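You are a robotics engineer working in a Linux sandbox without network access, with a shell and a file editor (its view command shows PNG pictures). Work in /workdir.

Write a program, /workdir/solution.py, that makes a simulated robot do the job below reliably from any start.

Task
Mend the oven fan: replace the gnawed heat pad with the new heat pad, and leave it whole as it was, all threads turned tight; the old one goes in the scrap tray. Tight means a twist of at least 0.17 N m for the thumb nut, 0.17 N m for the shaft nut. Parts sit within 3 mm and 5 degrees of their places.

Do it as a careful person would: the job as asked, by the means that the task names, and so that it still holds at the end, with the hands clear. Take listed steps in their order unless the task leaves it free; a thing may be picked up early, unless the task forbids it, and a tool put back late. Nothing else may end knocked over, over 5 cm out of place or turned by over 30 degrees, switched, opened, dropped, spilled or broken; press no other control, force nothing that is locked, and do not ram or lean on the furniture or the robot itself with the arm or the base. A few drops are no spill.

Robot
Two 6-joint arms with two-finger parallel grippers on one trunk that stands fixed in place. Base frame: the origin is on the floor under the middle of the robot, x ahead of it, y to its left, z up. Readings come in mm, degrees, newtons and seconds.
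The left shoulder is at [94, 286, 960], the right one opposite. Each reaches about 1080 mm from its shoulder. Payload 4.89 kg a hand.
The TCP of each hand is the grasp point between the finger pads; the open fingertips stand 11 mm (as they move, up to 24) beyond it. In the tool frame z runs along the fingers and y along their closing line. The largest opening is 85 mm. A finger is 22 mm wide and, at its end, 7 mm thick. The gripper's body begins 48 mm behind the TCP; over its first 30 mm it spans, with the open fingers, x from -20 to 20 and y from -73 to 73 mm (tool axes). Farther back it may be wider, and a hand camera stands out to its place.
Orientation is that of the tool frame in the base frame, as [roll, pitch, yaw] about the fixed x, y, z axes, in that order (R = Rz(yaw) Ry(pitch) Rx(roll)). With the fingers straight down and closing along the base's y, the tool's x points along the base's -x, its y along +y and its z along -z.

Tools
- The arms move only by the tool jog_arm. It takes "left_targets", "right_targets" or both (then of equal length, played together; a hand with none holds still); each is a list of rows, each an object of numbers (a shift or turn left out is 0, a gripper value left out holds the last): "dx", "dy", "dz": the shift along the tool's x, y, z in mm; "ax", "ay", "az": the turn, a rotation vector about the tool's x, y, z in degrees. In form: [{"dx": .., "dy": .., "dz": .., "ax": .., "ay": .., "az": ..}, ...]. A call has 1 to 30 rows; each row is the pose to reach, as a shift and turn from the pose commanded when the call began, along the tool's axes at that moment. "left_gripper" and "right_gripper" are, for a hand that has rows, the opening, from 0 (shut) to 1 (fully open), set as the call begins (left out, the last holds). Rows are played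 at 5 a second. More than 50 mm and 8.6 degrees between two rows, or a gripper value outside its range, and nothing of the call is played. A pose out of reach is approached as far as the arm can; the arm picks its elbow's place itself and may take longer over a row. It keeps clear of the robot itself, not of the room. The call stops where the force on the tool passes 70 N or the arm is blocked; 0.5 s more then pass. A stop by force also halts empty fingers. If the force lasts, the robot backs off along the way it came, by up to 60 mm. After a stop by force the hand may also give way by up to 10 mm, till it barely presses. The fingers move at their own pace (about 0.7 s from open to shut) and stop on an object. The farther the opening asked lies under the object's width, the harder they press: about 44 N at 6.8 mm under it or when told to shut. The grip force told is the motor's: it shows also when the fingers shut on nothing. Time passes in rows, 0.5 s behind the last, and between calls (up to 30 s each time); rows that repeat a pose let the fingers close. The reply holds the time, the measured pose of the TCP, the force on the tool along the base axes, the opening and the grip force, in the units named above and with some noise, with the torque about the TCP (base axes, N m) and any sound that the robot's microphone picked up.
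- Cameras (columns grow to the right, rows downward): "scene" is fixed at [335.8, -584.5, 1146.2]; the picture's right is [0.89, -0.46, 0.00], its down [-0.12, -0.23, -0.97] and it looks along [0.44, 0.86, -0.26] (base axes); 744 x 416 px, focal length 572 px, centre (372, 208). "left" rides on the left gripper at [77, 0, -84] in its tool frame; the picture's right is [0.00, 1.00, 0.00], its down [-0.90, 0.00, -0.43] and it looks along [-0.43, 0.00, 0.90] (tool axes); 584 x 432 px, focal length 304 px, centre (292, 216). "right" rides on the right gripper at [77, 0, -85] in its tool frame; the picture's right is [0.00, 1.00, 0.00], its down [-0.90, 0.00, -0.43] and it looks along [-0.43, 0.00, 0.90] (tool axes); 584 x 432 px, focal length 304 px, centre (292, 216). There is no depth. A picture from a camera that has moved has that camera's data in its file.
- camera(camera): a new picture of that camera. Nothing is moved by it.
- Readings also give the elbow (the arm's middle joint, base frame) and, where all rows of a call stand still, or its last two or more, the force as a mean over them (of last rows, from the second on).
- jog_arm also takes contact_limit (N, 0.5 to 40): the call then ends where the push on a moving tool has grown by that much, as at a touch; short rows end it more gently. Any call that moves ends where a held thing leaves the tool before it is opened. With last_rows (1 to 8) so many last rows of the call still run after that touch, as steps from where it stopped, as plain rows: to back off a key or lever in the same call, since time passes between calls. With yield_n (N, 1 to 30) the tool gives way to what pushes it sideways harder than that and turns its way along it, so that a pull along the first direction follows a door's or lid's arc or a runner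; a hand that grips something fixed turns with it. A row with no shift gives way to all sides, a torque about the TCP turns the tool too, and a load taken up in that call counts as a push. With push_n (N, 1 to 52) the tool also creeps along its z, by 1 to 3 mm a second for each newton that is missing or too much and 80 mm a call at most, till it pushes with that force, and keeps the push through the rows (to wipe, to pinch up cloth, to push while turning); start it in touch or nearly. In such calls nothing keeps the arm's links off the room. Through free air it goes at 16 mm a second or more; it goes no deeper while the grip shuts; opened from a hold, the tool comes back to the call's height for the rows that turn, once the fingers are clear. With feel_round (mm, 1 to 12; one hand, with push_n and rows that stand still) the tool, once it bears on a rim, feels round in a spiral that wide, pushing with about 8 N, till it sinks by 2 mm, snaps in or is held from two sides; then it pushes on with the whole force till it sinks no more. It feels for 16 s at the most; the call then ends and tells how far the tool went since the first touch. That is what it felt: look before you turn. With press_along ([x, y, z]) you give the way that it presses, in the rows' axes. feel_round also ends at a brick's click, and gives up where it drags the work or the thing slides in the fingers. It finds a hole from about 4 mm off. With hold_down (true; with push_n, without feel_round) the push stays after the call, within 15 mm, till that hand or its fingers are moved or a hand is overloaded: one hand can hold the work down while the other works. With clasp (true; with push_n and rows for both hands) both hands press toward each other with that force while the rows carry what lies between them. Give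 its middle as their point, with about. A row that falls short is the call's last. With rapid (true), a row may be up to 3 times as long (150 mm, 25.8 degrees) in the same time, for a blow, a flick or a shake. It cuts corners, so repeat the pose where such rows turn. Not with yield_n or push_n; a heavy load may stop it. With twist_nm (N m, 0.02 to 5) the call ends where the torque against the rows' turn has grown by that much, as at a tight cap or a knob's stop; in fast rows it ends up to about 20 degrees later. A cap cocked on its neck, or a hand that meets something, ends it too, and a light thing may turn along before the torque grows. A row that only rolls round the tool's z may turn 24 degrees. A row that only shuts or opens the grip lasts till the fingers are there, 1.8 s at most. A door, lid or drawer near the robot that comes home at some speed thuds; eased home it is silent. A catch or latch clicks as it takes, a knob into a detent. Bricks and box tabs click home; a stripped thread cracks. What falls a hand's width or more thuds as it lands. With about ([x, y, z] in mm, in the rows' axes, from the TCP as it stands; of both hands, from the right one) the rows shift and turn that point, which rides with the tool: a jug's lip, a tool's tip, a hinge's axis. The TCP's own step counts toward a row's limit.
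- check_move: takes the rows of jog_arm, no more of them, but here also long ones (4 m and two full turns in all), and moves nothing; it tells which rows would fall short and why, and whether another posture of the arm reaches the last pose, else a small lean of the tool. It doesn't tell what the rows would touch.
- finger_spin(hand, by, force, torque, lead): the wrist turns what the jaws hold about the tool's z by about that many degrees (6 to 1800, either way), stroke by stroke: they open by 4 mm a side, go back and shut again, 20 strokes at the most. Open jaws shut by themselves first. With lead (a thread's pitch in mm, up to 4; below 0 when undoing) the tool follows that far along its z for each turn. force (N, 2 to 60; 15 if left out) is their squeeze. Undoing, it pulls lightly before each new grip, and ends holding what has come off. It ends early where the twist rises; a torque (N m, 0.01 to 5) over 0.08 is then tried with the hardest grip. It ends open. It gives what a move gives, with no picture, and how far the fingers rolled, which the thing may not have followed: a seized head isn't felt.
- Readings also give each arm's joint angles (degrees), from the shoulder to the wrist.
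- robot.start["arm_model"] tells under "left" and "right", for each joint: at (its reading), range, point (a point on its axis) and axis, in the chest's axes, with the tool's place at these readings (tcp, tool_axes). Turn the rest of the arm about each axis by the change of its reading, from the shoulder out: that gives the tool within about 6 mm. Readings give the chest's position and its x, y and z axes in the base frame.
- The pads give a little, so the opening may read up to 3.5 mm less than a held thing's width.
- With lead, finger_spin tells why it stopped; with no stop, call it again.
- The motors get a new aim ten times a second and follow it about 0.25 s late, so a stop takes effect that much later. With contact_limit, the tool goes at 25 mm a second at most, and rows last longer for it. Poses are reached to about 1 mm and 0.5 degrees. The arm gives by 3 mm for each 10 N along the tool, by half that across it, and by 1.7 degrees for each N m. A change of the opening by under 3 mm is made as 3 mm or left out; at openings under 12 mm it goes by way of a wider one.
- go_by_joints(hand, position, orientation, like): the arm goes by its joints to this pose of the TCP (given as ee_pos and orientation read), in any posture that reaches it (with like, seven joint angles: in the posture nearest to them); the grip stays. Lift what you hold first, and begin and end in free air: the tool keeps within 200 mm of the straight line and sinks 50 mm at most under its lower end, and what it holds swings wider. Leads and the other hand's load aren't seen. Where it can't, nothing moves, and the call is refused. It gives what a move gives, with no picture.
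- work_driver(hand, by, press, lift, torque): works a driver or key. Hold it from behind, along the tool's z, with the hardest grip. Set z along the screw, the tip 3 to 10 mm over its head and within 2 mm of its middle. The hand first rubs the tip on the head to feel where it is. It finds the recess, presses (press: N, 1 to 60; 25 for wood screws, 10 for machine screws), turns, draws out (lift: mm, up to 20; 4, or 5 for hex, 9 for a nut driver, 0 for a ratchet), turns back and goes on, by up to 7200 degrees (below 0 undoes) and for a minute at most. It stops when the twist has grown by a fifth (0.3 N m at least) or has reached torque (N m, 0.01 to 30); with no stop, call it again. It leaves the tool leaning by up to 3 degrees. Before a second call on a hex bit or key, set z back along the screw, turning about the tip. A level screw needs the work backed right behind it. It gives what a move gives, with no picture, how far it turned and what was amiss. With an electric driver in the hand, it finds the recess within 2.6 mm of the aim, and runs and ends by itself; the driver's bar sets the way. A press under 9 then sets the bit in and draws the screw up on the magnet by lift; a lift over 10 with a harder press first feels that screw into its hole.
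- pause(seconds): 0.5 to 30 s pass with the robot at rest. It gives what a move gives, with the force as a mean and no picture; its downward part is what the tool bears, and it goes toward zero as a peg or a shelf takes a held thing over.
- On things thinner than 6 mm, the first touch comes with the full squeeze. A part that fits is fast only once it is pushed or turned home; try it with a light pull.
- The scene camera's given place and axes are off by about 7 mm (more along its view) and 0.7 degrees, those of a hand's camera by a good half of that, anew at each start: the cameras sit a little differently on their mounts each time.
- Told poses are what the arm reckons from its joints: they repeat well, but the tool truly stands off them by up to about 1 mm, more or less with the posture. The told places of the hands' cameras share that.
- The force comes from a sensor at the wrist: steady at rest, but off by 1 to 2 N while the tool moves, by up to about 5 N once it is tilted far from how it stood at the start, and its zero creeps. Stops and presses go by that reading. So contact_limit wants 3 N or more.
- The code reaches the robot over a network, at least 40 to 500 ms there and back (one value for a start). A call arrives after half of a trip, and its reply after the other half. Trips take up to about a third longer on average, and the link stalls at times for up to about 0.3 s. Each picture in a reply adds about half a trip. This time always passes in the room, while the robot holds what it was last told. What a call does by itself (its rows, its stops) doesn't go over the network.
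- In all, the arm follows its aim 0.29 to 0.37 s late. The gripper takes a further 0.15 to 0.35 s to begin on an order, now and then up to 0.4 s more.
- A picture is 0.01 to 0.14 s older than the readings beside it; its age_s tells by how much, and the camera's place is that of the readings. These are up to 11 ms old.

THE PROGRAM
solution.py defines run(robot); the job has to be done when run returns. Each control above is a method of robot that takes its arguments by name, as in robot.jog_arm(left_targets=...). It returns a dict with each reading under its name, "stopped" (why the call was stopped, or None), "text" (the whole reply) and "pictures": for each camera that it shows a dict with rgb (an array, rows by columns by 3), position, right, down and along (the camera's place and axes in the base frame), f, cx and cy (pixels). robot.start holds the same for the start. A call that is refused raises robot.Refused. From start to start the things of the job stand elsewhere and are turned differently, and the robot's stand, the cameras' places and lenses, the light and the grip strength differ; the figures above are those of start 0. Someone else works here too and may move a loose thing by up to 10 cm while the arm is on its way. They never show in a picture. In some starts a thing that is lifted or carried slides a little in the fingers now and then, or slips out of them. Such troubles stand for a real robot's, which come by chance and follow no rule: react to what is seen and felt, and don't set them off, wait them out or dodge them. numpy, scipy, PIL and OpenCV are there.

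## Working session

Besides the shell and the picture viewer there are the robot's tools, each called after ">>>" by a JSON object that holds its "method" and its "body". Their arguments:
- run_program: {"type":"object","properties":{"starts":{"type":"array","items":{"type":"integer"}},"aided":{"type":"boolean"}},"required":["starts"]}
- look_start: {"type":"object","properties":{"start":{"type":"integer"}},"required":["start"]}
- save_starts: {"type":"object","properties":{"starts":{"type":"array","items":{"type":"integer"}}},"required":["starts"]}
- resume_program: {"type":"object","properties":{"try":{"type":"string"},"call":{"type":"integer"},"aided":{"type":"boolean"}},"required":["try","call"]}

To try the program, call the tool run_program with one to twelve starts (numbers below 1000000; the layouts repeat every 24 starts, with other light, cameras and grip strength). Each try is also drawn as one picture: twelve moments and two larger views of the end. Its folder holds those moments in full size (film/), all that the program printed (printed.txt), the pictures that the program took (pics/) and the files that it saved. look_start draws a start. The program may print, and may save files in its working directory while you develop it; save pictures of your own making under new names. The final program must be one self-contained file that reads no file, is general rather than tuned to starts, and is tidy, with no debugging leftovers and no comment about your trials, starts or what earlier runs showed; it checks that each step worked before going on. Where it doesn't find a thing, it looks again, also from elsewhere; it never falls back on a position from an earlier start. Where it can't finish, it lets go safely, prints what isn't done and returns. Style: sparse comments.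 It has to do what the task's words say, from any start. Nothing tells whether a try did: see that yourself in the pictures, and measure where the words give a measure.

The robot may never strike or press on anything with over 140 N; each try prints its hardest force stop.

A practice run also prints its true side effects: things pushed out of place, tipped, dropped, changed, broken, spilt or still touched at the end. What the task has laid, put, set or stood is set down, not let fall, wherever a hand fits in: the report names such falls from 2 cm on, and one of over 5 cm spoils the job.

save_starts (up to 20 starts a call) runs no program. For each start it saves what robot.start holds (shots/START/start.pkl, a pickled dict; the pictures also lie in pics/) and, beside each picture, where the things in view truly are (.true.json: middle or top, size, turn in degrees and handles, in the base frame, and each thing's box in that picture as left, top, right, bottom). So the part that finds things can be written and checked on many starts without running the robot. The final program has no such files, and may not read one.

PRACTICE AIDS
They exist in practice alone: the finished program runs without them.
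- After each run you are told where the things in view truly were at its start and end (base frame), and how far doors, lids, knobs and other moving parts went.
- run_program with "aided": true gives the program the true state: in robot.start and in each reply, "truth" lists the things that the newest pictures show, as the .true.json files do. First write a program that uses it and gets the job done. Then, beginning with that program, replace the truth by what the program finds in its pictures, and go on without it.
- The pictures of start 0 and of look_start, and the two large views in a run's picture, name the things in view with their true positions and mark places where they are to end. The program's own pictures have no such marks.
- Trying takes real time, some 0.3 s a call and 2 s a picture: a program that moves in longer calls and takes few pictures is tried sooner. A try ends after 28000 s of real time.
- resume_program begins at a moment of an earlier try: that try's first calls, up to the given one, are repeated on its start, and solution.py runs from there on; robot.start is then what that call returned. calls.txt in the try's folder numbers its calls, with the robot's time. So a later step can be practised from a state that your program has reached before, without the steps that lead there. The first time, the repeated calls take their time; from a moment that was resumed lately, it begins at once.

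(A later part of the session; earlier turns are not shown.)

```bash
cd /workdir; cat src/d_arm.py src/d_scene.py
```

```text
# The arm

ROW_KEYS = ('dx', 'dy', 'dz', 'ax', 'ay', 'az')
MAX_SWING = 166.0
MAX_STRETCH = 811.0
SHOULDER, WRIST_LINK, HAND = 134.0, 100.0, 242.0


class Arm:
    def __init__(self, robot, hand):
        self.robot, self.hand = robot, hand
        self.side = 1 if hand == 'left' else -1
        start = robot.start
        self.base = start['chest position'] + np.array(start['arm_model'][hand]['point'][0]) @ start['chest axes']
        self.mount = np.eye(4)
        self.read(start)
        self.home = self.aim = self.tool

    def read(self, reply):
        roll, pitch, yaw = reply[f'{self.hand}_orientation']
        self.tool = frame(*reply[f'{self.hand}_ee_pos'], yaw, pitch, roll)
        self.force = np.array(reply[f'{self.hand}_ft_force'])
        self.moment = reply[f'{self.hand}_moment'][2]
        self.width = reply[f'{self.hand}_width']
        self.stopped = reply['stopped'] or ('out of reach' if 'out of reach' in reply['text'] else '')

    def look(self):
        picture = self.robot.camera(camera=self.hand)['pictures'][self.hand]
        return View(picture, self.tool, self.width, self.mount)

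    def bearing(self, pose):
        """The heading of upper arm and forearm when the wrist is over this place."""
        x, y, _ = pose[:3, 3] - self.base
        return np.degrees(np.arctan2(y, x) + self.side * np.arcsin(SHOULDER / max(np.hypot(x, y), SHOULDER)))

    def wrist(self, tool):
        """The forearm's end, and the two directions by which the wrist leads from there to the hand."""
        middle = backed(tool, HAND)
        heading = np.radians(self.bearing(middle))
        across = np.array([-np.sin(heading), np.cos(heading), 0])
        link = np.cross(tool[:3, 2], across)
        link /= norm(link)
        return middle[:3, 3] - WRIST_LINK * link + self.side * SHOULDER * across, -self.side * across, link

    def swing(self, tool):
        """The angle of the last joint."""
        x, y, _ = -self.wrist(tool)[2] @ tool[:3, :3]
        return np.degrees(np.arctan2(y, x))

    def stretch(self, tool):
        """The span of upper arm and forearm that the pose needs."""
        return norm(self.wrist(tool)[0] - self.base)

    def forearm(self, tool):
        end, across, _ = self.wrist(tool)
        elbow = (end + self.base) / 2 + UP * np.sqrt(max(408 ** 2 - norm(end - self.base) ** 2 / 4, 0))
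        points = np.vstack([end + np.outer((65, SHOULDER), across), np.linspace(end, elbow, 7)[:5]])
        return np.c_[points, np.full(len(points), 60)]

    def balls(self, tool, width):
        return np.vstack([placed(tool, hand_balls(round(width))), self.forearm(tool)])

    def within_reach(self, tool, headroom=0.0, about=0.0):
        """The pose, leaned outward about a point on the tool's axis if the arm is too short for it."""
        axis = -frame(yaw=self.bearing(tool))[:3, 1]
        for lean in np.arange(0, 41, 0.5):
            leaned = turned(tool, lean * axis, backed(tool, -about)[:3, 3])
            if self.stretch(raised(leaned, headroom)) < MAX_STRETCH:
                break
        return leaned

    def jog(self, steps, width=None, **options):
        options[f'{self.hand}_targets'] = [dict(zip(ROW_KEYS, map(float, step))) for step in steps]
        if width is not None:
            options[f'{self.hand}_gripper'] = float(np.clip(width / FULL_OPENING, 0, 1))
        self.read(self.robot.jog_arm(**options))
        # Rows count from the commanded pose. It is followed here, and corrected by the readings after free moves.
        self.aim = self.aim @ twist(steps[-1])
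        error = step_between(self.aim, self.tool)
        if 'push_n' not in options and norm(error) > 12:
            self.stopped = self.stopped or 'off its course'
        if self.stopped or 'push_n' in options:
            self.aim = self.tool
        elif norm(self.force) < 3.5 and norm(steps[-1][:3]) > 15:
            self.aim = self.aim @ twist(0.3 * error)

    def grip(self, width):
        self.jog([np.zeros(6)], width)

    def path(self, start, goal, step):
        """Poses along a straight line, with the last joint turning the way that its range allows."""
        shift, lean = goal[:3, 3] - start[:3, 3], turn_between(start[:3, 2], goal[:3, 2])
        first, turn = self.swing(start), self.swing(goal) - self.swing(start)

        def pose_at(share):
            pose = shifted(turned(start, share * lean, start[:3, 3]), share * shift)
            return pose @ frame(yaw=self.swing(pose) - first - share * turn)

        count = int(max(norm(shift) / step, np.hypot(turn, norm(lean)) / 12)) + 1
        while True:
            poses = [pose_at(share) for share in np.linspace(0, 1, count + 1)]
            widest = max(norm(step_between(a, b)[3:]) for a, b in zip(poses, poses[1:]))
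            if widest < 7.8:
                return poses[1:]
            count = int(count * widest / 7.8) + 1

    def follow(self, poses, width=None, **options):
        """Returns whether the last pose was reached without a stop."""
        while poses:
            steps = [step_between(self.aim, pose) for pose in poses[:30]]
            if norm(steps[0][3:]) > 8.4:
                poses = self.path(self.aim, poses[0], 30) + poses[1:]
                continue
            count = next((i for i, step in enumerate(steps) if norm(step[3:]) > 165), len(steps))
            self.jog(steps[:count], width, **options)
            if self.stopped:
                return False
            poses = poses[count:]
        return True

    def move(self, goal, width=None, step=30.0, **options):
        return self.follow(self.path(self.aim, goal, step), width, **options)

    def rise(self, by, step=20.0, **options):
        return self.move(self.within_reach(raised(self.aim, by)), step=step, **options)

    def back_off(self, by, step=20.0, **options):
        return self.move(self.within_reach(backed(self.aim, by)), step=step, **options)

    def feel_to(self, goal, force, slow, back=UP):
        """Go to the goal from behind, slowly at the end, till something is touched. Returns the way left."""
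        before = shifted(goal, back * np.clip((self.aim - goal)[:3, 3] @ back, 0, slow))
        self.follow(self.path(self.aim, before, 5) + self.path(before, goal, 1.8), contact_limit=force)
        return (self.tool - goal)[:3, 3] @ back

    def roll(self, angle, rise, pace=23, **options):
        """Turn about the tool's axis, anticlockwise from above, while rising."""
        count = int(abs(angle) / pace) + 1
        self.jog(np.linspace(0, (0, 0, -rise, 0, 0, -angle), count + 1)[1:], **options)

    def hop_to(self, goal, lift=13.0):
        """Lift, turn about the tool's axis and come down at the goal."""
        angle = self.swing(goal) - self.swing(self.aim)
        end = np.r_[step_between(self.aim, goal)[:3], 0, 0, -angle]
        up = np.array([0, 0, -lift, 0, 0, 0])
        turn = np.linspace(up, end + up, int(abs(angle) / 23) + 2)
        self.jog([up, *turn, end + up, end + up / 2, end])
        if self.stopped:
            raise Unfinished(f'the hand was stopped while changing its grip ({self.stopped})')
        if abs(step_between(self.aim, goal)).max() > 0.5:
            self.move(goal)


# What is known of the bench and the things on it

class Scene:
    def __init__(self):
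        self.fan = None
        self.blades = 0.0
        self.bare = np.zeros(PLAN_SIZE[::-1], bool)
        self.top = self.bare.copy()
        self.inland = None
        self.shaft_nut = Part('shaft nut', SHAFT_NUT, 'black', 0, 24, 5, 0, 128)
        self.impeller = Part('impeller', IMPELLER, 'light', 45, 26, 6, 0, 110)
        self.thumb_nuts = [Part('thumb nut', THUMB_NUT, 'brass', 0, 24, 3, x, 86) for x in (-STUD, STUD)]
        self.plate = Part('clamp plate', PLATE, 'grey', 180, 56, 4.5, 0, 83)
        self.old_pad = Part('gnawed pad', PAD, 'brown', 180, 54, 3, 0, 70)
        self.new_pad = Part('new pad', PAD, 'white', 180, 54, 3, 0, 70, fitted=False)
        self.tray = Part('scrap tray', TRAY, 'red', 180, 118, fitted=False)
        self.parts = [self.shaft_nut, self.impeller, *self.thumb_nuts, self.plate, self.old_pad,
                      self.new_pad, self.tray]

    @property
    def bench(self):
        return self.fan[2, 3]

    def seat(self, part):
        yaw = self.blades if part is self.impeller else 0
        return frame(*part.felt) @ self.fan @ frame(part.offset, 0, part.level, yaw)

    def set_fan(self, fan, rotor):
        self.fan, self.blades = fan, wrap(yaw_of(rotor) - yaw_of(fan))
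        for part in self.parts:
            if part.fitted:
                part.pose = self.seat(part)

    def is_on_pin(self, part):
        return part.pose[2, 3] > self.bench + 50 and apart(part.pose, self.seat(part)) < 6

    def is_in_tray(self, points):
        return self.tray.pose is not None and (abs(apply(inverse(self.tray.pose), points)[..., :2]) < (90, 60)).all()

    def floor_at(self, part, pose):
        return self.bench + 4 * (part is not self.tray and self.is_in_tray(pose[:3, 3]))

    def stands_on_bench(self, part):
        return tilt_of(part.pose) < 0.1 and part.pose[2, 3] < self.bench + 2

    def obstacles(self, but=None):
        return [(BRACKET, self.fan)] + [(TRAY_WALLS if part is self.tray else part.shape, part.pose)
                                        for part in self.parts if part.pose is not None and part is not but]

    def gap_to_things(self, balls, but=None):
        gap = 100.0
        for shape, pose in self.obstacles(but):
            local = apply(inverse(pose), balls[:, :3])
            near = (abs(local) < abs(shape.corners).max(0) + 25 + balls[:, 3:]).all(1)
            gap = (shape.distance(local[near]) - balls[near, 3]).min(initial=gap)
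        return gap

    def leeway(self, balls):
        """How far the balls' middles are from the sides and the back of the known bench top."""
        return on_plan(self.inland, np.maximum(balls[:, :2], (self.fan[0, 3] - 100, -np.inf)))

    def gap(self, balls, but=None):
        """How clear the balls are. What lies beside or behind the known bench top counts as a steep bank."""
        banks = 0.45 * (balls[:, 2] - self.bench) + 0.9 * np.maximum(self.leeway(balls), -130) - balls[:, 3] / 2
        return min(banks.min(), self.gap_to_things(balls, but))

    def collides(self, part, pose):
        """Whether the part would lie deep in a known thing."""
        points = np.vstack([part.shape.rim * (scale, scale, 0.5) for scale in (0.95, 0.6)]) + part.shape.middle
        return part is not self.tray and self.gap_to_things(placed(pose, np.c_[points, 0 * points[:, 0]]), part) < -3

    def taken(self, margin):
        """The cells under the things whose places are known."""
        plan = np.zeros(self.bare.shape, np.uint8)
        for shape, pose in self.obstacles():
            fill(plan, to_cells(apply(pose, shape.corners)), 1, margin / CELL)
        return plan > 0

    def chart(self, view):
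        """Note where the picture shows the bench to be bare."""
        seen = np.prod([view.beside(shape.hulls, pose) for shape, pose in self.obstacles()
                        if pose is self.fan or pose[2, 3] > self.bench + 50], axis=0)
        bare = view.plan(seen * cv2.medianBlur(view.coloured('bench'), 3), self.bench) > 0.5
        rows, columns = np.indices(bare.shape)
        column, row = to_cells(view.camera[:3, 3])
        near = np.hypot(rows - row, columns - column) * CELL < 1.5 * (view.camera[2, 3] - self.bench)
        self.bare = np.where(near & (view.plan(seen, self.bench) > 0.99), bare, self.bare | bare)
        self.top |= tidied(self.bare, 5, 5) | self.taken(10)
        top = tidied(self.top, 1, 15)
        self.inland = depth_in(top) - depth_in(~top)

    def level_guesses(self, view, part):
        guesses = [raised(guess, self.floor_at(part, guess) - self.bench) for guess in view.spot(part, self.bench)]
        covered = any(other.fitted and not other.offset and other.level >= part.level
                      for other in self.parts if other is not part)
        return guesses if covered else guesses + [raised(self.seat(part), THREAD * part.is_nut)]

    def rate(self, views, part, guess, slack):
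        """How well the part fits the pictures near the guess (0 if it doesn't), and at what pose."""
        if colour_share(views, part, guess) < 0.3:
            return 0.0, guess
        pose, support, _ = fit(views, part.shape, guess, slack)
        colour = colour_share(views, part, pose)
        outline = apply(pose, part.shape.rim + part.shape.middle)
        plausible = (np.median(on_plan(self.inland, outline)) > -20 and part.shape.lowest(pose) > self.bench - 3
                     and not self.collides(part, pose))
        return (support + 0.3 * colour) * (plausible and support > 0.35 and colour > 0.55), pose

    def accept(self, part, found, least):
        """Take the best of the rated poses, turned as like the last one as the part's symmetry allows."""
        rating, pose = max(found, key=lambda result: result[0], default=(0, None))
        if rating > least:
            if part.pose is not None and tilt_of(pose) < 45:
                turn = yaw_of(part.pose) - yaw_of(pose)
                pose = pose @ frame(yaw=turn - (wrap(turn, part.period) if part.period else 0))
            part.pose = pose
        return rating > least

    def locate(self, view, part):
        """Update the part's pose from one view. Returns whether it is seen."""
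        view.screens = self.obstacles(part)
        guesses = [] if part.pose is None else [part.pose]
        if part.pose is None or tilt_of(part.pose) < 0.1:
            guesses += self.level_guesses(view, part)
        found = [self.rate([view], part, guess, part.slack) for guess in guesses]
        if part.pose is not None and found[0][0] > 0.5:
            found[0] = found[0][0] + 0.1, found[0][1]
        return self.accept(part, found, 0.5)

    def may_be_there(self, view, part):
        """Like locate, but content with a part that known things hide."""
        view.screens = self.obstacles(part)
        return len(view.match_colour(part, part.pose)) < 50 or self.locate(view, part)

    def identify(self, views, part, centre):
        """Find the part, however it lies, in views from several sides. Returns whether it is seen."""
        for view in views:
            view.screens = self.obstacles(part)
        shape, found = part.shape, []
        level = [guess for view in views[-3:] for guess in self.level_guesses(view, part)]
        guesses = [] if part is self.tray else hunt(views, part, centre, self.inland, self.bench)
        guesses += [raised(guess, 8) for guess in level[-1:] if guess[2, 3] > self.bench + 50]
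        if part.is_nut:
            attitudes = [(0, 0), (0, 180)] + list(product(range(0, 360, 45), (60, 120)))
            guesses = [frame(*apply(guess, shape.middle), *angles) @ frame(*-shape.middle)
                       for guess in guesses for angles in attitudes]
        elif shape is not PAD:
            guesses += [shape.flipped(guess) for guess in guesses]
        for guess in guesses:
            if part is self.impeller:
                guess = best_turn(views, shape, guess, 45)
            found.append(self.rate(views, part, self.right_side_up(views, part, guess), FREE))
        found = sorted((result for result in found if result[0]), key=lambda result: -result[0])
        level += [shape.settled(pose, self.floor_at(part, pose)) for _, pose in found[:6]]
        for guess in distinct(level, shape, 1.5):
            rating, pose = self.rate(views, part, guess, FLAT)
            found.append((rating + 0.05, pose))
        found = [(rating, self.right_side_up(views, part, pose)) for rating, pose in found]
        return self.accept(part, [(rating - 0.06 * (tilt_of(pose) > 120), pose) for rating, pose in found], 0.65)

    def right_side_up(self, views, part, pose):
        """Choose among the poses that share one outline."""
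        other = part.shape.flipped(pose)
        if part.shape is PAD and pose[2, 2] < 0:
            pose = other
        elif part is self.shaft_nut:
            pose = max(pose, other, key=lambda pose: hollowness(views, pose) + 0.15 * pose[2, 2])
        if part.is_nut and abs(pose[2, 2]) < 0.99:
            pose = frame(*pose[:3, 3], np.degrees(np.arctan2(pose[1, 2], pose[0, 2])), tilt_of(pose))
        return pose
```

```bash
cd /workdir; sed -n 1,330p src/e_job.py
```

```text
# The job

TIGHT, TIGHT_ENOUGH = 0.28, 0.22


class Job:
    def __init__(self, robot):
        self.arms = [Arm(robot, 'left'), Arm(robot, 'right')]
        self.scene = Scene()
        self.held = None        # the part in the hand,
        self.grasp = None       # and how it is held

    # Moving about

    def near_fan(self, ahead, aside, height, swing=0.0, lean=0.0):
        """A tool pose, given along and across the arm's bearing to the fan."""
        facing = frame(*self.scene.fan[:3, 3], self.arm.bearing(self.scene.fan))
        return self.arm.within_reach(facing @ pointing_down(ahead, aside, height, swing, lean))

    def clear_height(self, tool, width):
        """The height from which on the hand at this place is clear of everything."""
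        balls, bench = self.arm.balls(tool, width), self.scene.bench
        if self.held:
            load = apply(self.load_at(tool), self.held.shape.samples[::3, :3])
            balls = np.vstack([balls, np.c_[load, np.zeros(len(load))]])
        for height in bench + np.arange(230, 49, -10):
            lifted = balls + (0, 0, height - tool[2, 3], 0)
            if self.scene.gap(lifted) < 11 or underside(lifted) < bench + 25:
                break
        return height + 10

    def cleared(self, tool):
        """The pose moved, if need be, to where the hand is clear and the forearm keeps off a side wall."""
        walled = np.clip(80 - self.scene.leeway(self.arm.forearm(tool)).min(), 0, 120)
        tool = shifted(tool, (0, -self.arm.side * walled, 0))
        return self.arm.within_reach(raised(tool, max(0, self.clear_height(tool, FULL_OPENING) - tool[2, 3])))

    def route(self, goal, width):
        """Poses up, across and down to the goal. A load is turned at the end that is away from the fan."""
        arm = self.arm
        stops = [arm.aim, goal]
        if self.held and abs(arm.swing(goal) - arm.swing(arm.aim)) > 30:
            near, far = sorted(stops, key=lambda pose: apart(pose, self.scene.fan))
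            stops.insert(1, arm.within_reach(shifted(near, (far - near)[:3, 3])))
        corners = [arm.aim]
        for start, end in zip(stops, stops[1:]):
            poses = [start] + arm.path(start, end, 10)
            heights = np.array([max(self.clear_height(pose, width), pose[2, 3]) for pose in poses])
            corners += [arm.within_reach(raised(poses[i], heights[i] - poses[i][2, 3])) for i in ridge(heights)]
        if self.held:
            corners.insert(1, corners[1])
        return [pose for start, end in zip(corners, corners[1:] + [goal])
                for pose in arm.path(start, end, 28 if self.held else 40)]

    def travel(self, goal, width=None):
        arm = self.arm
        route = [arm.aim] + self.route(goal, max(arm.width, width or 0))
        arrived = arm.follow(route[1:], width)
        self.check_grip()
        if not arrived:
            reason, reached = arm.stopped, np.argmin([norm(step_between(arm.tool, pose)) for pose in route])
            arm.follow(route[:reached + 1][::-1][:6])
            raise Blocked(f'the arm was stopped on its way ({reason})')

    def strain(self, tool, grasp, but=None):
        """How ill the hand fits in at this pose, and on its way there."""
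        arm, scene = self.arm, self.scene
        swing = arm.swing(tool)
        if abs(swing) > MAX_SWING or arm.stretch(tool) > MAX_STRETCH:
            return np.inf
        shut, wide = (arm.balls(tool, width) for width in (grasp.width, grasp.opening))
        swept = np.vstack([wide - np.r_[by * tool[:3, 2], 0] for by in (0, 20, 45, 75)])
        gap = min(scene.gap(swept, but), scene.gap_to_things(shut, but) + 3)
        sunk = scene.bench + 1.2 - min(underside(shut), underside(wide))
        walled = np.interp(scene.leeway(arm.forearm(tool)).min(), (45, 70, 150), (110, 20, 0))
        turn = abs(swing - arm.swing(arm.aim)) if self.held else 0
        return (8 * max(0, sunk) + 3 * max(0, 6 - gap) + max(0, 25 - gap) / 4
                + walled + abs(swing) / 60 + turn / 40)

    # Seeing

    def look(self):
        view = self.arm.look()
        if self.held:
            view.cover(self.held.shape, self.load_at(view.tool))
        self.scene.chart(view)
        return view

    def look_from(self, tools):
        views = []
        for tool in tools:
            self.travel(tool, None if self.held else FULL_OPENING)
            views.append(self.look())
        return views

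    def ring(self, centre, height, swings):
        """Views of a place from several sides."""
        facing = frame(*centre[:2, 3], self.scene.bench, self.arm.bearing(centre))
        return self.look_from(self.cleared(facing @ frame(yaw=swing) @ pointing_down(-60, 0, height))
                              for swing in swings)

    def search(self, part):
        """Look for the part where it was last, then round the fan, and make sure of it from close by."""
        scene = self.scene
        places = [self.near_fan(ahead, aside, 0) for ahead, aside in ((0, 0), (-50, -190), (-50, 190), (-50, -330))]
        for place in places if part.pose is None else [part.pose] + places:
            if on_plan(scene.inland, place[None, :3, 3]) > 0:
                views = self.ring(place, 230, (-120, 0, 120))
                if scene.identify(views, part, place):
                    views = self.ring(part.pose, max(130, part.pose[2, 3] - scene.bench + 100), (135, 45, -45, -135))
                    if scene.identify(views, part, part.pose):
                        return
        raise Unfinished(f'the {part.name} is not to be seen')

    def find_fan(self):
        for lean, yaw, rise in ((22, 0, 0), (22, 30, 0), (22, -30, 0), (8, 0, 40), (32, 15, 40), (32, -15, 40)):
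            for arm in self.arms:
                arm.move(pointing_down(*raised(arm.home, rise)[:3, 3], yaw, lean), FULL_OPENING, 40)
                rotor, support = spot_rotor(arm.look())
                if support > 0.6 and self.confirm_fan(rotor):
                    return
        raise Unfinished('the fan is not to be seen')

    def confirm_fan(self, rotor):
        scene = self.scene
        self.arm, idle = sorted(self.arms, key=lambda arm: arm.stretch(pointing_down(*rotor[:3, 3])))
        idle.move(pointing_down(450, idle.side * 340, 1180), step=40)
        scene.fan = raised(rotor, -scene.impeller.level)
        self.arm.move(self.near_fan(-100, 0, 270, 0, 10), FULL_OPENING, 40)
        view = self.arm.look()
        rotor, support = spot_rotor(view)
        if support > 0.55:
            scene.fan = raised(rotor, -scene.impeller.level)
            self.calibrate([view], rotor)
        return support > 0.55

    def calibrate(self, views, rotor):
        """Find the fan's place and the camera's true mount together, from views all round the impeller."""
        arm, scene = self.arm, self.scene
        for place in ((-30, 0, 200, 0, 25), (-50, 30, 205, -60), (-20, 0, 210, -115), (-30, 0, 200, -70, 20),
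                      (-5, 0, 200, 0), (-30, 0, 200, 70, 20), (-20, 0, 210, 115), (-110, 0, 280, 60)):
            if not arm.move(self.near_fan(*place), step=40):
                raise Unfinished(f'the arm was stopped over the fan ({arm.stopped})')
            views.append(arm.look())
        for reach in (14, 3):
            rotor, support, arm.mount = fit(views, ROTOR, rotor, LEVEL, reach, calibrate=True)
        if support < 0.5:
            raise Unfinished('the fan could not be measured')
        for view in views:
            view.cover(ROTOR, rotor)
        clamp = raised(rotor, scene.plate.level - scene.impeller.level)
        clamp = fit(views, CLAMP, best_turn(views, CLAMP, clamp, 180), (0, 0, 0, 0, 0, 10))[0]
        fan = raised(clamp, -scene.plate.level)
        scene.set_fan(min(fan, fan @ frame(yaw=180), key=lambda pose: pose[0, 1]), rotor)
        for view in views:
            view.set_mount(arm.mount)
            scene.chart(view)

    def measure_studs(self):
        """With the impeller off, the line of the thumb nuts and the side of the coil show."""
        scene = self.scene
        views = self.look_from(self.near_fan(0, 0, 185, swing) for swing in (-80, 0, 80))
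        clamp, support, _ = fit(views, CLAMP, scene.seat(scene.plate), FLAT)
        if support < 0.4 or apart(clamp, scene.fan) > 4:
            raise Unfinished('the thumb nuts could not be measured')

        def bench_at_coil(fan):
            points = apply(fan, 0.8 * COIL.rim + COIL.middle + (0, 9, 0))[None]
            return sum(read(view.coloured('bench'), view.project(points)).sum() for view in views)

        fan = frame(*(scene.fan + clamp)[:2, 3] / 2, scene.bench, yaw_of(clamp))
        scene.set_fan(min(fan, fan @ frame(yaw=180), key=bench_at_coil), scene.seat(scene.impeller))

    def seat_error(self, part):
        """How far off its seat the part is seen to be, as (aside, up, turned)."""
        views, seat = [self.look()], self.scene.seat(part)
        if part.is_nut:
            start = best_of(views, part.shape, [raised(seat, by) for by in range(-2, 15)])
            pose, support, _ = fit(views, part.shape, start, (0, 0.5, 5, 0, 0, 0), 3)
        else:
            pose, support, _ = fit(views, part.shape, seat, (5, 5, 5, 5, 5, 5))
        if support < 0.35 or colour_share(views, part, pose) < 0.5:
            return np.inf, np.inf, np.inf
        error = step_between(seat, pose)
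        return norm(error[:2]), abs(error[2]), norm(error[3:])

    def is_seated(self, part):
        return np.less(self.seat_error(part), (2.8, 2.4, 3.5)).all()

    # Holding

    def load_at(self, tool):
        return tool @ inverse(self.grasp.tool)

    def tool_for(self, pose, headroom=30):
        return self.arm.within_reach(pose @ self.grasp.tool, headroom, inverse(self.grasp.tool)[2, 3])

    def holds_squarely(self):
        return lean_of(self.grasp.tool) < (12 if self.held.is_nut else 18)

    def take(self, part, pose, width):
        self.held, self.grasp = part, Grasp(inverse(pose) @ self.arm.tool, width, width + (8 if part.is_nut else 14))
        part.pose, part.fitted = None, False

    def release(self):
        part, self.held = self.held, None
        pose = self.load_at(self.arm.tool)
        part.pose = frame(*pose[:3, 3], yaw_of(pose))
        self.arm.grip(self.grasp.opening)

    def check_grip(self):
        part = self.held
        if part and (self.arm.width < self.grasp.width - 6 or 'left the tool' in self.arm.stopped):
            self.release()
            raise Slipped(f'the {part.name} slipped out of the fingers')

    def check_hold(self):
        """See whether the part has slid in the fingers, and where it is now."""
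        self.check_grip()
        view, shape = self.arm.look(), self.held.shape
        believed = self.load_at(view.tool)
        if self.held.is_nut:
            slid, slack, least = [raised(believed, -z) for z in range(-4, 11)], (0, 0, 3, 0, 0, 0), 3.5
        else:
            pivot = view.tool @ frame(z=fingertip(view.width) - 8)
            slid = [pivot @ frame(x, 0, z, pitch=pitch) @ inverse(pivot) @ believed
                    for x, z, pitch in product((0, -3, 3, -6, 6), (0, -3, 3, 6), (0, -5, 5, -10, 10))]
            slack, least = (8, 8, 8, 8, 8, 8), 1.5
        fits = [fit([view], shape, start, slack, 4)[:2] for start in (believed, best_of([view], shape, slid, 2.5))]
        pose, support = max(fits, key=lambda result: result[1])
        points = shape.edges(apply(inverse(pose), view.camera[:3, 3]))[0]
        moved = norm(view.project(apply(pose, points)) - view.project(apply(believed, points)), axis=1).mean()
        if support > 0.3 and moved > least:
            self.grasp.tool = inverse(pose) @ view.tool
        return moved > least

    # Picking up

    def choose_grasp(self, part, bound_for, failed):
        arm = self.arm

        def trouble(grasp):
            wanted = part.pose @ grasp.tool
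            tool = arm.within_reach(wanted, 20)
            if bound_for is not None and lean_of(grasp.tool) < 20:
                if abs(arm.swing(bound_for @ grasp.tool)) > MAX_SWING - 10:
                    return np.inf
            again = sum(20 * np.exp(-norm(step_between(tool, other) / (15, 15, 15, 20, 20, 20))) for other in failed)
            return self.strain(tool, grasp, part) + norm(step_between(wanted, tool)[3:]) + again

        leans = [lean_of(part.pose @ grasp.tool) for _, grasp in part.grasps]
        grasp = cheapest([(cost + lean / 6, grasp) for (cost, grasp), lean in zip(part.grasps, leans)
                          if lean < MAX_LEAN], trouble, 160)
        if grasp is None:
            raise Unfinished(f'the {part.name} lies where the hand does not fit')
        return Grasp(inverse(part.pose) @ arm.within_reach(part.pose @ grasp.tool, 20), grasp.width, grasp.opening)

    def approach(self, part, grasp):
        """Bring the open fingers round the part, looking on the way. Returns whether all was as expected."""
        for distance, tolerance in ((75, 25), (24, 5), (0, 5)):
            expected = part.pose
            goal = self.arm.within_reach(backed(expected @ grasp.tool, distance))
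            if distance == 75:
                self.travel(goal, grasp.opening)
            elif self.arm.feel_to(goal, 4, 12 * (distance == 0), -goal[:3, 2]) > 2.5:
                return False
            if not self.scene.may_be_there(self.look(), part):
                return False
            if abs(step_between(expected, part.pose)).max() > tolerance:
                return False
        return True

    def grab(self, part, grasp):
        """Shut the fingers and draw the part out. Returns whether it came along."""
        arm, start = self.arm, self.arm.aim
        arm.grip(grasp.width - 12)
        if abs(arm.width - grasp.width) > 4:
            return False
        on_pin = self.scene.is_on_pin(part)
        pose = fit([arm.look()], part.shape, part.pose, part.slack, 8)[0]
        self.take(part, pose, grasp.width)
        if on_pin:
            free = arm.rise(max(5, self.scene.bench + part.guide + 3 - pose[2, 3]), 5, contact_limit=15)
        else:
            free = arm.back_off(20, 5, contact_limit=15)
        self.check_grip()
        if not free:
            arm.feel_to(start, 15, 3)
            self.release()
        return free

    def pick(self, part, bound_for):
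        arm, failed = self.arm, []
        for _ in range(8):
            pose, grasp = part.pose, self.choose_grasp(part, bound_for, failed)
            try:
                if self.approach(part, grasp) and self.grab(part, grasp):
                    return
            except Blocked:
                failed.append(pose @ grasp.tool)
                continue
            arm.grip(grasp.opening)
            arm.back_off(max(0, 75 + (arm.aim - pose @ grasp.tool)[:3, 3] @ arm.aim[:3, 2]))
            if not self.scene.locate(self.look(), part) or abs(step_between(pose, part.pose)).max() < 3:
                failed.append(pose @ grasp.tool)
                self.search(part)
        raise Unfinished(f'the {part.name} could not be picked up')

    def fetch(self, part, bound_for=None):
        if part.is_nut and self.scene.is_on_pin(part) and tilt_of(part.pose) < 15:
            self.unscrew(part)
        else:
            self.pick(part, bound_for)

    # Setting down

    def choose_spot(self, part):
        """A bare place for the held part, near its seat and away from the bench's edges."""
        arm, scene, grasp = self.arm, self.scene, self.grasp
        stood = attitude(part.shape, grasp.tool, grasp.width)
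        stood = np.eye(4) if stood is None else stood
        room = depth_in(tidied(scene.bare, 5, 3) & ~scene.taken(8))
        grid = np.mgrid[-390:391:15, -390:391:15].reshape(2, -1).T
        places = at_height(grid + scene.seat(part)[:2, 3], scene.bench)
        costs = norm(grid, axis=1) + (3 if part.is_nut else 1) * np.maximum(0, 120 - on_plan(scene.inland, places))
        options = []
        for yaw in yaw_of(self.load_at(arm.tool)) + np.arange(0, 360, 30):
```

```bash
cd /workdir; sed -n 331,600p src/e_job.py; cat src/z_dev.py; cat lg.sh; cat build.sh
```

```text
            spare = np.min([on_plan(room, places + frame(yaw=yaw)[:3, 0] * x) - radius for x, radius in part.room], 0)
            total = costs / 12 + np.maximum(0, 15 - spare) / 3 + 2 * np.maximum(0, -spare)
            options += [(total[i], (places[i], yaw)) for i in np.flatnonzero(spare > -10)]

        def trouble(spot):
            tool = frame(*spot[0], spot[1]) @ stood @ grasp.tool
            return np.inf if arm.stretch(raised(tool, 70)) > MAX_STRETCH else self.strain(tool, grasp)

        spot = cheapest(options, trouble, 100)
        if spot is None:
            raise Unfinished(f'there is no room to put the {part.name} down')
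        return frame(*spot[0], spot[1]) @ stood

    def set_down(self, pose):
        """Returns whether the held part came to rest at the pose's height; if so it is let go and looked at."""
        arm, part = self.arm, self.held
        self.travel(self.tool_for(raised(pose, 38), 0))
        self.check_hold()
        tool = self.tool_for(pose)
        tool = raised(tool, part.shape.lowest(pose) - part.shape.lowest(self.load_at(tool)))
        arm.move(raised(tool, 22), step=15)
        short = arm.feel_to(raised(tool, -6), 4, 14) - 6
        self.check_grip()
        if short > 7:
            arm.rise(30)
            return False
        self.release()
        part.pose[2, 3] = pose[2, 3]
        arm.back_off(60)
        if tilt_of(pose) > 8 or not self.scene.locate(self.look(), part):
            self.search(part)
        return True

    def park(self, part):
        for _ in range(4):
            if self.set_down(self.choose_spot(part)):
                return
            self.ring(self.arm.tool, 230, (-60, 60))
        raise Unfinished(f'the {part.name} could not be put down')

    def lay_in_tray(self, part):
        """Returns whether the held part was set down in the tray."""
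        scene, tray = self.scene, self.scene.tray

        def trouble(place):
            tool = self.tool_for(tray.pose @ place)
            return self.strain(tool, self.grasp) + tilt_of(self.load_at(tool))

        places = [(np.hypot(x, y) / 10, frame(x, y, 4, yaw)) for x, y, yaw in product((0, -8, 8), (0, -8, 8), (0, 180))]
        place = cheapest(places, trouble, np.inf)
        if place is None:
            return False
        # From right above, the part would hide the tray.
        beside = min((tray.pose @ place @ frame(0, y, 100) for y in (-90, 90)), key=partial(apart, self.arm.aim))
        self.travel(self.cleared(beside @ self.grasp.tool))
        if not scene.locate(self.look(), tray):
            return False
        place = cheapest(places, trouble, np.inf)
        return place is not None and self.set_down(tray.pose @ place)

    def slip_over(self, part):
        """Lower the held part over its pins and let it go there. Returns whether it went down."""
        arm, grasp = self.arm, self.grasp
        rest = raised(self.scene.seat(part), THREAD * part.is_nut)
        turns = range(0, 360, 15) if part.is_nut else (0, 180) if part is self.scene.new_pad else (0,)
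        rest = cheapest([(0, rest @ frame(yaw=yaw)) for yaw in turns],
                        lambda pose: self.strain(self.tool_for(raised(pose, 10)), grasp), np.inf)
        if rest is None:
            return False
        lift = self.scene.bench + part.guide + 11 - rest[2, 3]
        for attempt in range(3):
            self.travel(raised(self.tool_for(rest, lift), lift))
            if self.check_hold():
                arm.move(raised(self.tool_for(rest, lift), lift))
            tool = self.tool_for(rest, lift)
            short = arm.feel_to(raised(tool, -4), 5, 18 if part.is_nut else 12) - 4
            self.check_grip()
            if short > 3 and (part.is_nut or attempt):
                arm.jog([np.zeros(6)] * 2, push_n=8, feel_round=4 + attempt, press_along=list(-UP @ arm.aim[:3, :3]))
                self.check_grip()
            if arm.tool[2, 3] < tool[2, 3] + 3:
                self.release()
                return True
            arm.rise(tool[2, 3] + lift - arm.tool[2, 3], 8)
        return False

    # Threads

    def stroke_ends(self, nut):
        """The swings between which a nut is turned; at both, open fingers clear the plate's flanges."""
        swings = np.arange(-164, 165, 2)
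        if nut.offset:
            across = self.arm.bearing(self.scene.seat(nut)) + swings - yaw_of(self.scene.fan)
            swings = swings[abs(wrap(across, 180)) > 50]
        return [swings[abs(swings - end).argmin()] for end in (-150, 150)]

    def turning_pose(self, nut, rise, swing):
        seat = self.scene.seat(nut)
        tool = pointing_down(*seat[:3, 3], self.arm.bearing(seat) + swing)
        tool = self.arm.within_reach(raised(tool, nut.grip + fingertip(nut.width)), 20, fingertip(nut.width) - 6)
        return raised(tool, rise + lean_of(tool) / 4)

    def grip_nut(self, nut):
        self.arm.grip(nut.width - 12)
        if abs(self.arm.width - nut.width) > 4:
            self.arm.grip(nut.width + 15)
            raise Slipped(f'the {nut.name} is not between the fingers')

    def loosen_grip(self, nut):
        self.arm.grip(nut.width + 8)

    def turn_nut(self, nut, *stroke, **options):
        """One stroke. The pin pulls the hand toward its true place, which is noted."""
        self.arm.roll(*stroke, **options)
        nut.felt = np.clip(nut.felt + 0.6 * (self.arm.tool - self.arm.aim)[:2, 3], -3, 3)

    def lifts_freely(self):
        arm, start, low = self.arm, self.arm.aim, self.arm.tool[2, 3]
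        arm.follow([raised(start, 3)] * 3)
        if arm.tool[2, 3] > low + 0.7 and arm.rise(6, 2, contact_limit=10):
            return True
        arm.move(start)
        return False

    def unscrew(self, nut):
        arm, (start, end) = self.arm, self.stroke_ends(nut)
        advance, rise = PITCH * (end - start) / 360, np.clip((nut.pose - self.scene.seat(nut))[2, 3], 0, THREAD)
        tool = self.turning_pose(nut, rise, start)
        self.travel(backed(tool, 26), nut.width + 10)
        if arm.feel_to(tool, 5, 8, -tool[:3, 2]) > 2.5:
            raise Unfinished(f'the fingers do not get round the {nut.name}')
        for _ in range(round(2 * THREAD / advance)):
            self.grip_nut(nut)
            self.turn_nut(nut, end - start, min(advance, THREAD - rise))
            rise = min(rise + advance, THREAD)
            if rise > THREAD - 1.5 and self.lifts_freely():
                pose = frame(*backed(arm.tool, -nut.grip - fingertip(nut.width))[:3, 3], yaw_of(arm.tool))
                self.take(nut, fit([arm.look()], nut.shape, pose, (0.05, 0.5, 5, 0, 0, 0))[0], nut.width)
                return
            self.loosen_grip(nut)
            arm.hop_to(self.turning_pose(nut, rise, start))
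        raise Unfinished(f'the {nut.name} does not come off')

    def tighten(self, nut):
        """Turn on in small steps while reading the twist. Returns whether it became tight."""
        arm, idle = self.arm, self.arm.moment
        self.grip_nut(nut)
        total = most = 0.0
        while total < 130 and most < TIGHT:
            angle = np.clip((TIGHT - arm.moment + idle) / 0.03, 3, 8)
            arm.jog([(0, 0, 0, 0, 0, angle)] * 3)
            total, most = total + angle, max(most, arm.moment - idle)
        self.loosen_grip(nut)
        return most >= TIGHT_ENOUGH

    def screw_down(self, nut):
        """Turn the nut, which lies on its thread, till it is tight."""
        arm, (end, start) = self.arm, self.stroke_ends(nut)
        advance, rise, resisted = PITCH * (start - end) / 360, THREAD, False
        arm.move(self.turning_pose(nut, rise, arm.swing(arm.aim)), step=5)
        for _ in range(round(2.5 * THREAD / advance)):
            arm.hop_to(self.turning_pose(nut, rise, start))
            if not resisted:
                self.grip_nut(nut)
                arm.jog([(0, 0, 1, 0, 0, 0)])
                self.turn_nut(nut, end - start, -min(advance, rise), 23 if rise > 1.5 else 11, twist_nm=0.1)
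                resisted, rise = arm.stopped, max(rise - advance, 0)
                self.loosen_grip(nut)
            elif self.tighten(nut):
                return
            else:
                resisted = False
        raise Unfinished(f'the {nut.name} does not get tight')

    # Steps

    def survey(self):
        self.find_fan()
        views = self.look_from(self.near_fan(*place) for place in ((-110, 140, 260), (-110, 0, 260), (-130, -180, 260)))
        for part in (self.scene.tray, self.scene.new_pad):
            if not self.scene.identify(views, part, self.scene.fan):
                self.search(part)

    def remove(self, part):
        for _ in range(8):
            try:
                self.fetch(part)
                self.park(part)
            except Slipped:
                self.search(part)
            if self.scene.stands_on_bench(part):
                return
        raise Unfinished(f'the {part.name} could not be taken off')

    def scrap(self, part):
        scene = self.scene
        for _ in range(8):
            try:
                self.fetch(part)
                if not (self.holds_squarely() and self.lay_in_tray(part)):
                    self.park(part)
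            except Slipped:
                self.search(part)
                continue
            if not scene.locate(self.look(), scene.tray):
                self.search(scene.tray)
            if tilt_of(part.pose) < 5 and scene.is_in_tray(apply(part.pose, part.shape.corners)):
                return
        raise Unfinished(f'the {part.name} could not be scrapped')

    def refit(self, part):
        seat = self.scene.seat(part)
        for _ in range(8):
            try:
                self.fetch(part, None if part.is_nut or part is self.scene.new_pad else seat)
                if not (self.holds_squarely() and self.slip_over(part)):
                    self.park(part)
                    continue
                if part.is_nut:
                    self.screw_down(part)
                self.arm.back_off(35 if part.is_nut else 45, 15)
                if self.is_seated(part):
                    part.pose, part.fitted = seat, True
                    return
            except Slipped:
                pass
            self.search(part)
        raise Unfinished(f'the {part.name} could not be fitted')

    def steps(self):
        scene = self.scene
        stack = [scene.plate, *scene.thumb_nuts, scene.impeller, scene.shaft_nut]
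        steps = [('find the fan, the new pad and the tray', self.survey)]
        for part in stack[::-1]:
            steps.append((f'take off the {part.name}', partial(self.remove, part)))
            if part is scene.impeller:
                steps.append(('measure the studs', self.measure_studs))
        steps.append(('put the gnawed pad in the tray', partial(self.scrap, scene.old_pad)))
        return steps + [(f'fit the {part.name}', partial(self.refit, part)) for part in [scene.new_pad] + stack]

    def withdraw(self):
        if self.held:
            self.park(self.held)
        if self.scene.inland is not None:
            self.arm.grip(self.arm.width + 8)
            self.arm.back_off(40)
            self.travel(self.near_fan(-200, 0, 280), FULL_OPENING)


def run(robot):
    job = Job(robot)
    steps = job.steps()
    try:
        while steps:
            steps[0][1]()
            steps.pop(0)
    except (Unfinished, Slipped, robot.Refused) as reason:
        print(f'Stopped: {reason}. Not done: {"; ".join(name for name, _ in steps)}.')
    try:
        job.withdraw()
    except (Unfinished, Slipped, robot.Refused) as reason:
        print(f'The hand could not be cleared: {reason}.')
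    if not steps:
        print('The heat pad is replaced and the fan is whole again.')


# ---- development wrapper ----
import pickle, traceback, time
_LOG = open('log.txt', 'w')
_SHOTS = []
_S = dict(t=0, truth=[], n=0, depth=0)
np.set_printoptions(suppress=True, precision=2, linewidth=220)
def _log(*a):
    print(f"{_S['t']:7.1f} #{_S['n']:<4d}" + '  ' * _S['depth'], *a, file=_LOG, flush=True)
def _fmt(x):
    if isinstance(x, Part): return x.name + (f'{x.offset:+.0f}' if x.offset else '')
    if isinstance(x, np.ndarray) and x.shape == (4, 4): return f"<{x[0,3]:.1f} {x[1,3]:.1f} {x[2,3]:.1f} y{yaw_of(x):.1f} t{tilt_of(x):.1f}>"
    if isinstance(x, (float, np.floating)): return f'{x:.2f}'
    if isinstance(x, (tuple, list)): return '(' + ' '.join(_fmt(y) for y in x[:8]) + ')'
    if isinstance(x, Grasp): return f'{_fmt(x.tool)} w{x.width:.0f}/{x.opening:.0f}'
    if isinstance(x, View): return f'view{getattr(x, "no", "")}'
    return str(x)
_NAMES = {'new pad': 'new heat pad', 'gnawed pad': 'gnawed heat pad', 'impeller': 'fan impeller'}
def _true(part):
    return ' '.join(f"T{t['centre']} y{t['yaw']} t{t.get('tilt')} z{t.get('foot_top_z')}" for t in _S['truth'] or [] if t['name'] == _NAMES.get(part.name, part.name) and 'centre' in t)
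def _wrap(cls, name, pre=False, post=None):
    f = getattr(cls, name)
    def g(self, *a, **k):
        if pre: _log(name, *map(_fmt, a))
        _S['depth'] += 1
        try: r = f(self, *a, **k)
        except Exception as e:
            _S['depth'] -= 1; _log(name, 'RAISED', repr(e)); raise
        _S['depth'] -= 1
        if post: _log(name, *map(_fmt, a), '->', _fmt(r), post(self, *a))
        return r
    setattr(cls, name, g)
for _n in 'remove refit pick park scrap lay_in_tray set_down slip_over unscrew screw_down tighten search survey measure_studs withdraw release'.split():
    _wrap(Job, _n, True)
_hold = lambda s: step_between(frame(pitch=180), inverse(s.grasp.tool))
_acc = Scene.accept
def _acc2(self, part, found, least):
    r = _acc(self, part, found, least)
    rs = sorted(found, key=lambda x: -x[0]); _S['rs'] = ' '.join([f'{x[0]:.2f}' for x in rs[:1]] + [f'alt {x[0]:.2f}/t{tilt_of(x[1]):.0f}' for x in rs if x[0] > 0.3 and abs(x[1] - rs[0][1])[:3, 2:].max() > 0.9 and (abs(x[1] - rs[0][1])[:3, 3].max() > 6 or abs(x[1] - rs[0][1])[:3, 2].max() > 0.5)][:1])
    return r
Scene.accept = _acc2
_wrap(Scene, 'locate', post=lambda s, v, p, *a: _fmt(p.pose) + ' ' + _S['rs'] + ' ' + _true(p))
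_wrap(Scene, 'identify', post=lambda s, v, p, *a: _fmt(p.pose) + ' ' + _S['rs'] + ' ' + _true(p))
_wrap(Job, 'seat_error', post=lambda s, p: _true(p))
_wrap(Job, 'check_hold', post=lambda s: f"{_hold(s)} {_fmt(s.load_at(s.arm.tool))} {_true(s.held)}")
_wrap(Job, 'take', post=lambda s, p, *a: f"{_hold(s)} w{s.arm.width} {_true(p)}")
_wrap(Job, 'choose_spot', post=lambda *a: '')
_wrap(Job, 'choose_grasp', post=lambda s, p, *a: '')
_wrap(Job, 'calibrate', post=lambda s, *a: f"fan {_fmt(s.scene.fan)} blades {s.scene.blades:.2f} mount {step_between(np.eye(4), s.arm.mount)}")
_wrap(Job, 'measure_studs', post=lambda s: f"fan {_fmt(s.scene.fan)} blades {s.scene.blades:.2f}")
_wrap(Job, 'lifts_freely', post=lambda s: '')
_wrap(Job, 'tighten', post=lambda s, n: f'felt {n.felt}')
_route = Job.route
def _route2(self, goal, width):
    r = _route(self, goal, width)
    if self.held: _log('carry', f'{max(self.held.shape.lowest(self.load_at(p)) for p in r) - self.scene.bench:.0f} high', len(r), 'rows, swing', round(self.arm.swing(r[0])), round(self.arm.swing(r[-1])))
    return r
Job.route = _route2
_CALLS = open('moves.txt', 'w')
class _Robot:
    def __init__(self, robot):
        self._r = robot; self.start = robot.start; self.Refused = robot.Refused
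    def __getattr__(self, name):
        def call(**k):
            _S['n'] += 1
            r = getattr(self._r, name)(**k)
            _S['t'] = r.get('t', _S['t'])
            if name == 'camera': _S['truth'] = r.get('truth'); _S['pic'] = r['pictures'][k['camera']]
            elif 't' in r:
                h = 'left' if 'left_targets' in k or k.get('hand') == 'left' else 'right'
                extra = ' | '.join(l[:200] for l in r['text'].split('\n') if l and not l.startswith(('t:', 'left_', 'right_', 'chest', 'left joints', 'right joints', 'stops so far', 'hardest press')))
                rows = k.get(h + '_targets', [])
                print(f"{_S['t']:7.1f} #{_S['n']} {name} n={len(rows)}", np.array(list(rows[-1].values())) if rows else '', {a: b for a, b in k.items() if 'targets' not in a},
                      *[r[h + '_' + x] for x in ('ee_pos', 'orientation', 'ft_force', 'moment', 'width')], extra, file=_CALLS, flush=True)
                if extra and not ('contact_limit' in k and 'changed by as much' in extra and '|' not in extra): _log('   >>', extra[:150], r[h + '_ee_pos'], r[h + '_ft_force'], r[h + '_moment'], r[h + '_width'])
            return r
        return call
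_look = Arm.look
def _look2(self):
    v = _look(self); v.no = len(_SHOTS)
    pic = dict(_S['pic']); pic['rgb'] = cv2.imencode('.jpg', pic['rgb'], [cv2.IMWRITE_JPEG_QUALITY, 96, cv2.IMWRITE_JPEG_SAMPLING_FACTOR, cv2.IMWRITE_JPEG_SAMPLING_FACTOR_444])[1]
    j = _S.get('job')
    _SHOTS.append(dict(tag=f"#{_S['n']}", pic=pic, p=self.tool[:3, 3], R=self.tool[:3, :3], w=self.width, truth=_S['truth'], mount=self.mount,
                       fan=j.scene.fan, held=j.held and j.scene.parts.index(j.held), hold=j.grasp and inverse(j.grasp.tool), poses=[p.pose for p in j.scene.parts]))
    return v
Arm.look = _look2
_init = Job.__init__
def _init2(self, robot):
    _init(self, robot); _S['job'] = self
Job.__init__ = _init2
_run = run
def run(robot):
    t0 = time.process_time()
    try: _run(_Robot(robot))
    except Exception as e:
        _log('CRASH', traceback.format_exc()); print('CRASH', repr(e)[:200])
    finally:
        _log('cpu', round(time.process_time() - t0))
        pickle.dump(_SHOTS, open('shots.pkl', 'wb'))
        if _S.get('job'): cv2.imwrite('free.png', _S['job'].scene.bare.astype('uint8') * 155 + _S['job'].scene.top.astype('uint8') * 100)
#!/bin/bash
# lg.sh RUN : condensed log
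grep -vE "lifts_freely|release$|set_down <|  park |torque grew|unscrew [a-z +-52]*$|screw_down [a-z +-52]*$|tighten [a-z +-52]*$| pick [a-z +-52]* (None|<.*>)$|slip_over [a-z +-52]*$" /workdir/runs/$1/log.txt | sed -E 's/ z\[[0-9., ]*\]//g; s/\.0([], >])/\1/g; s/  +/ /g' | cut -c1-${2:-170}
#!/bin/bash
cd /workdir; cat src/[a-e]_*.py > solution.py
if [ "$1" != final ]; then cat src/z_dev.py >> solution.py; fi
python -m py_compile solution.py && wc -l solution.py
```

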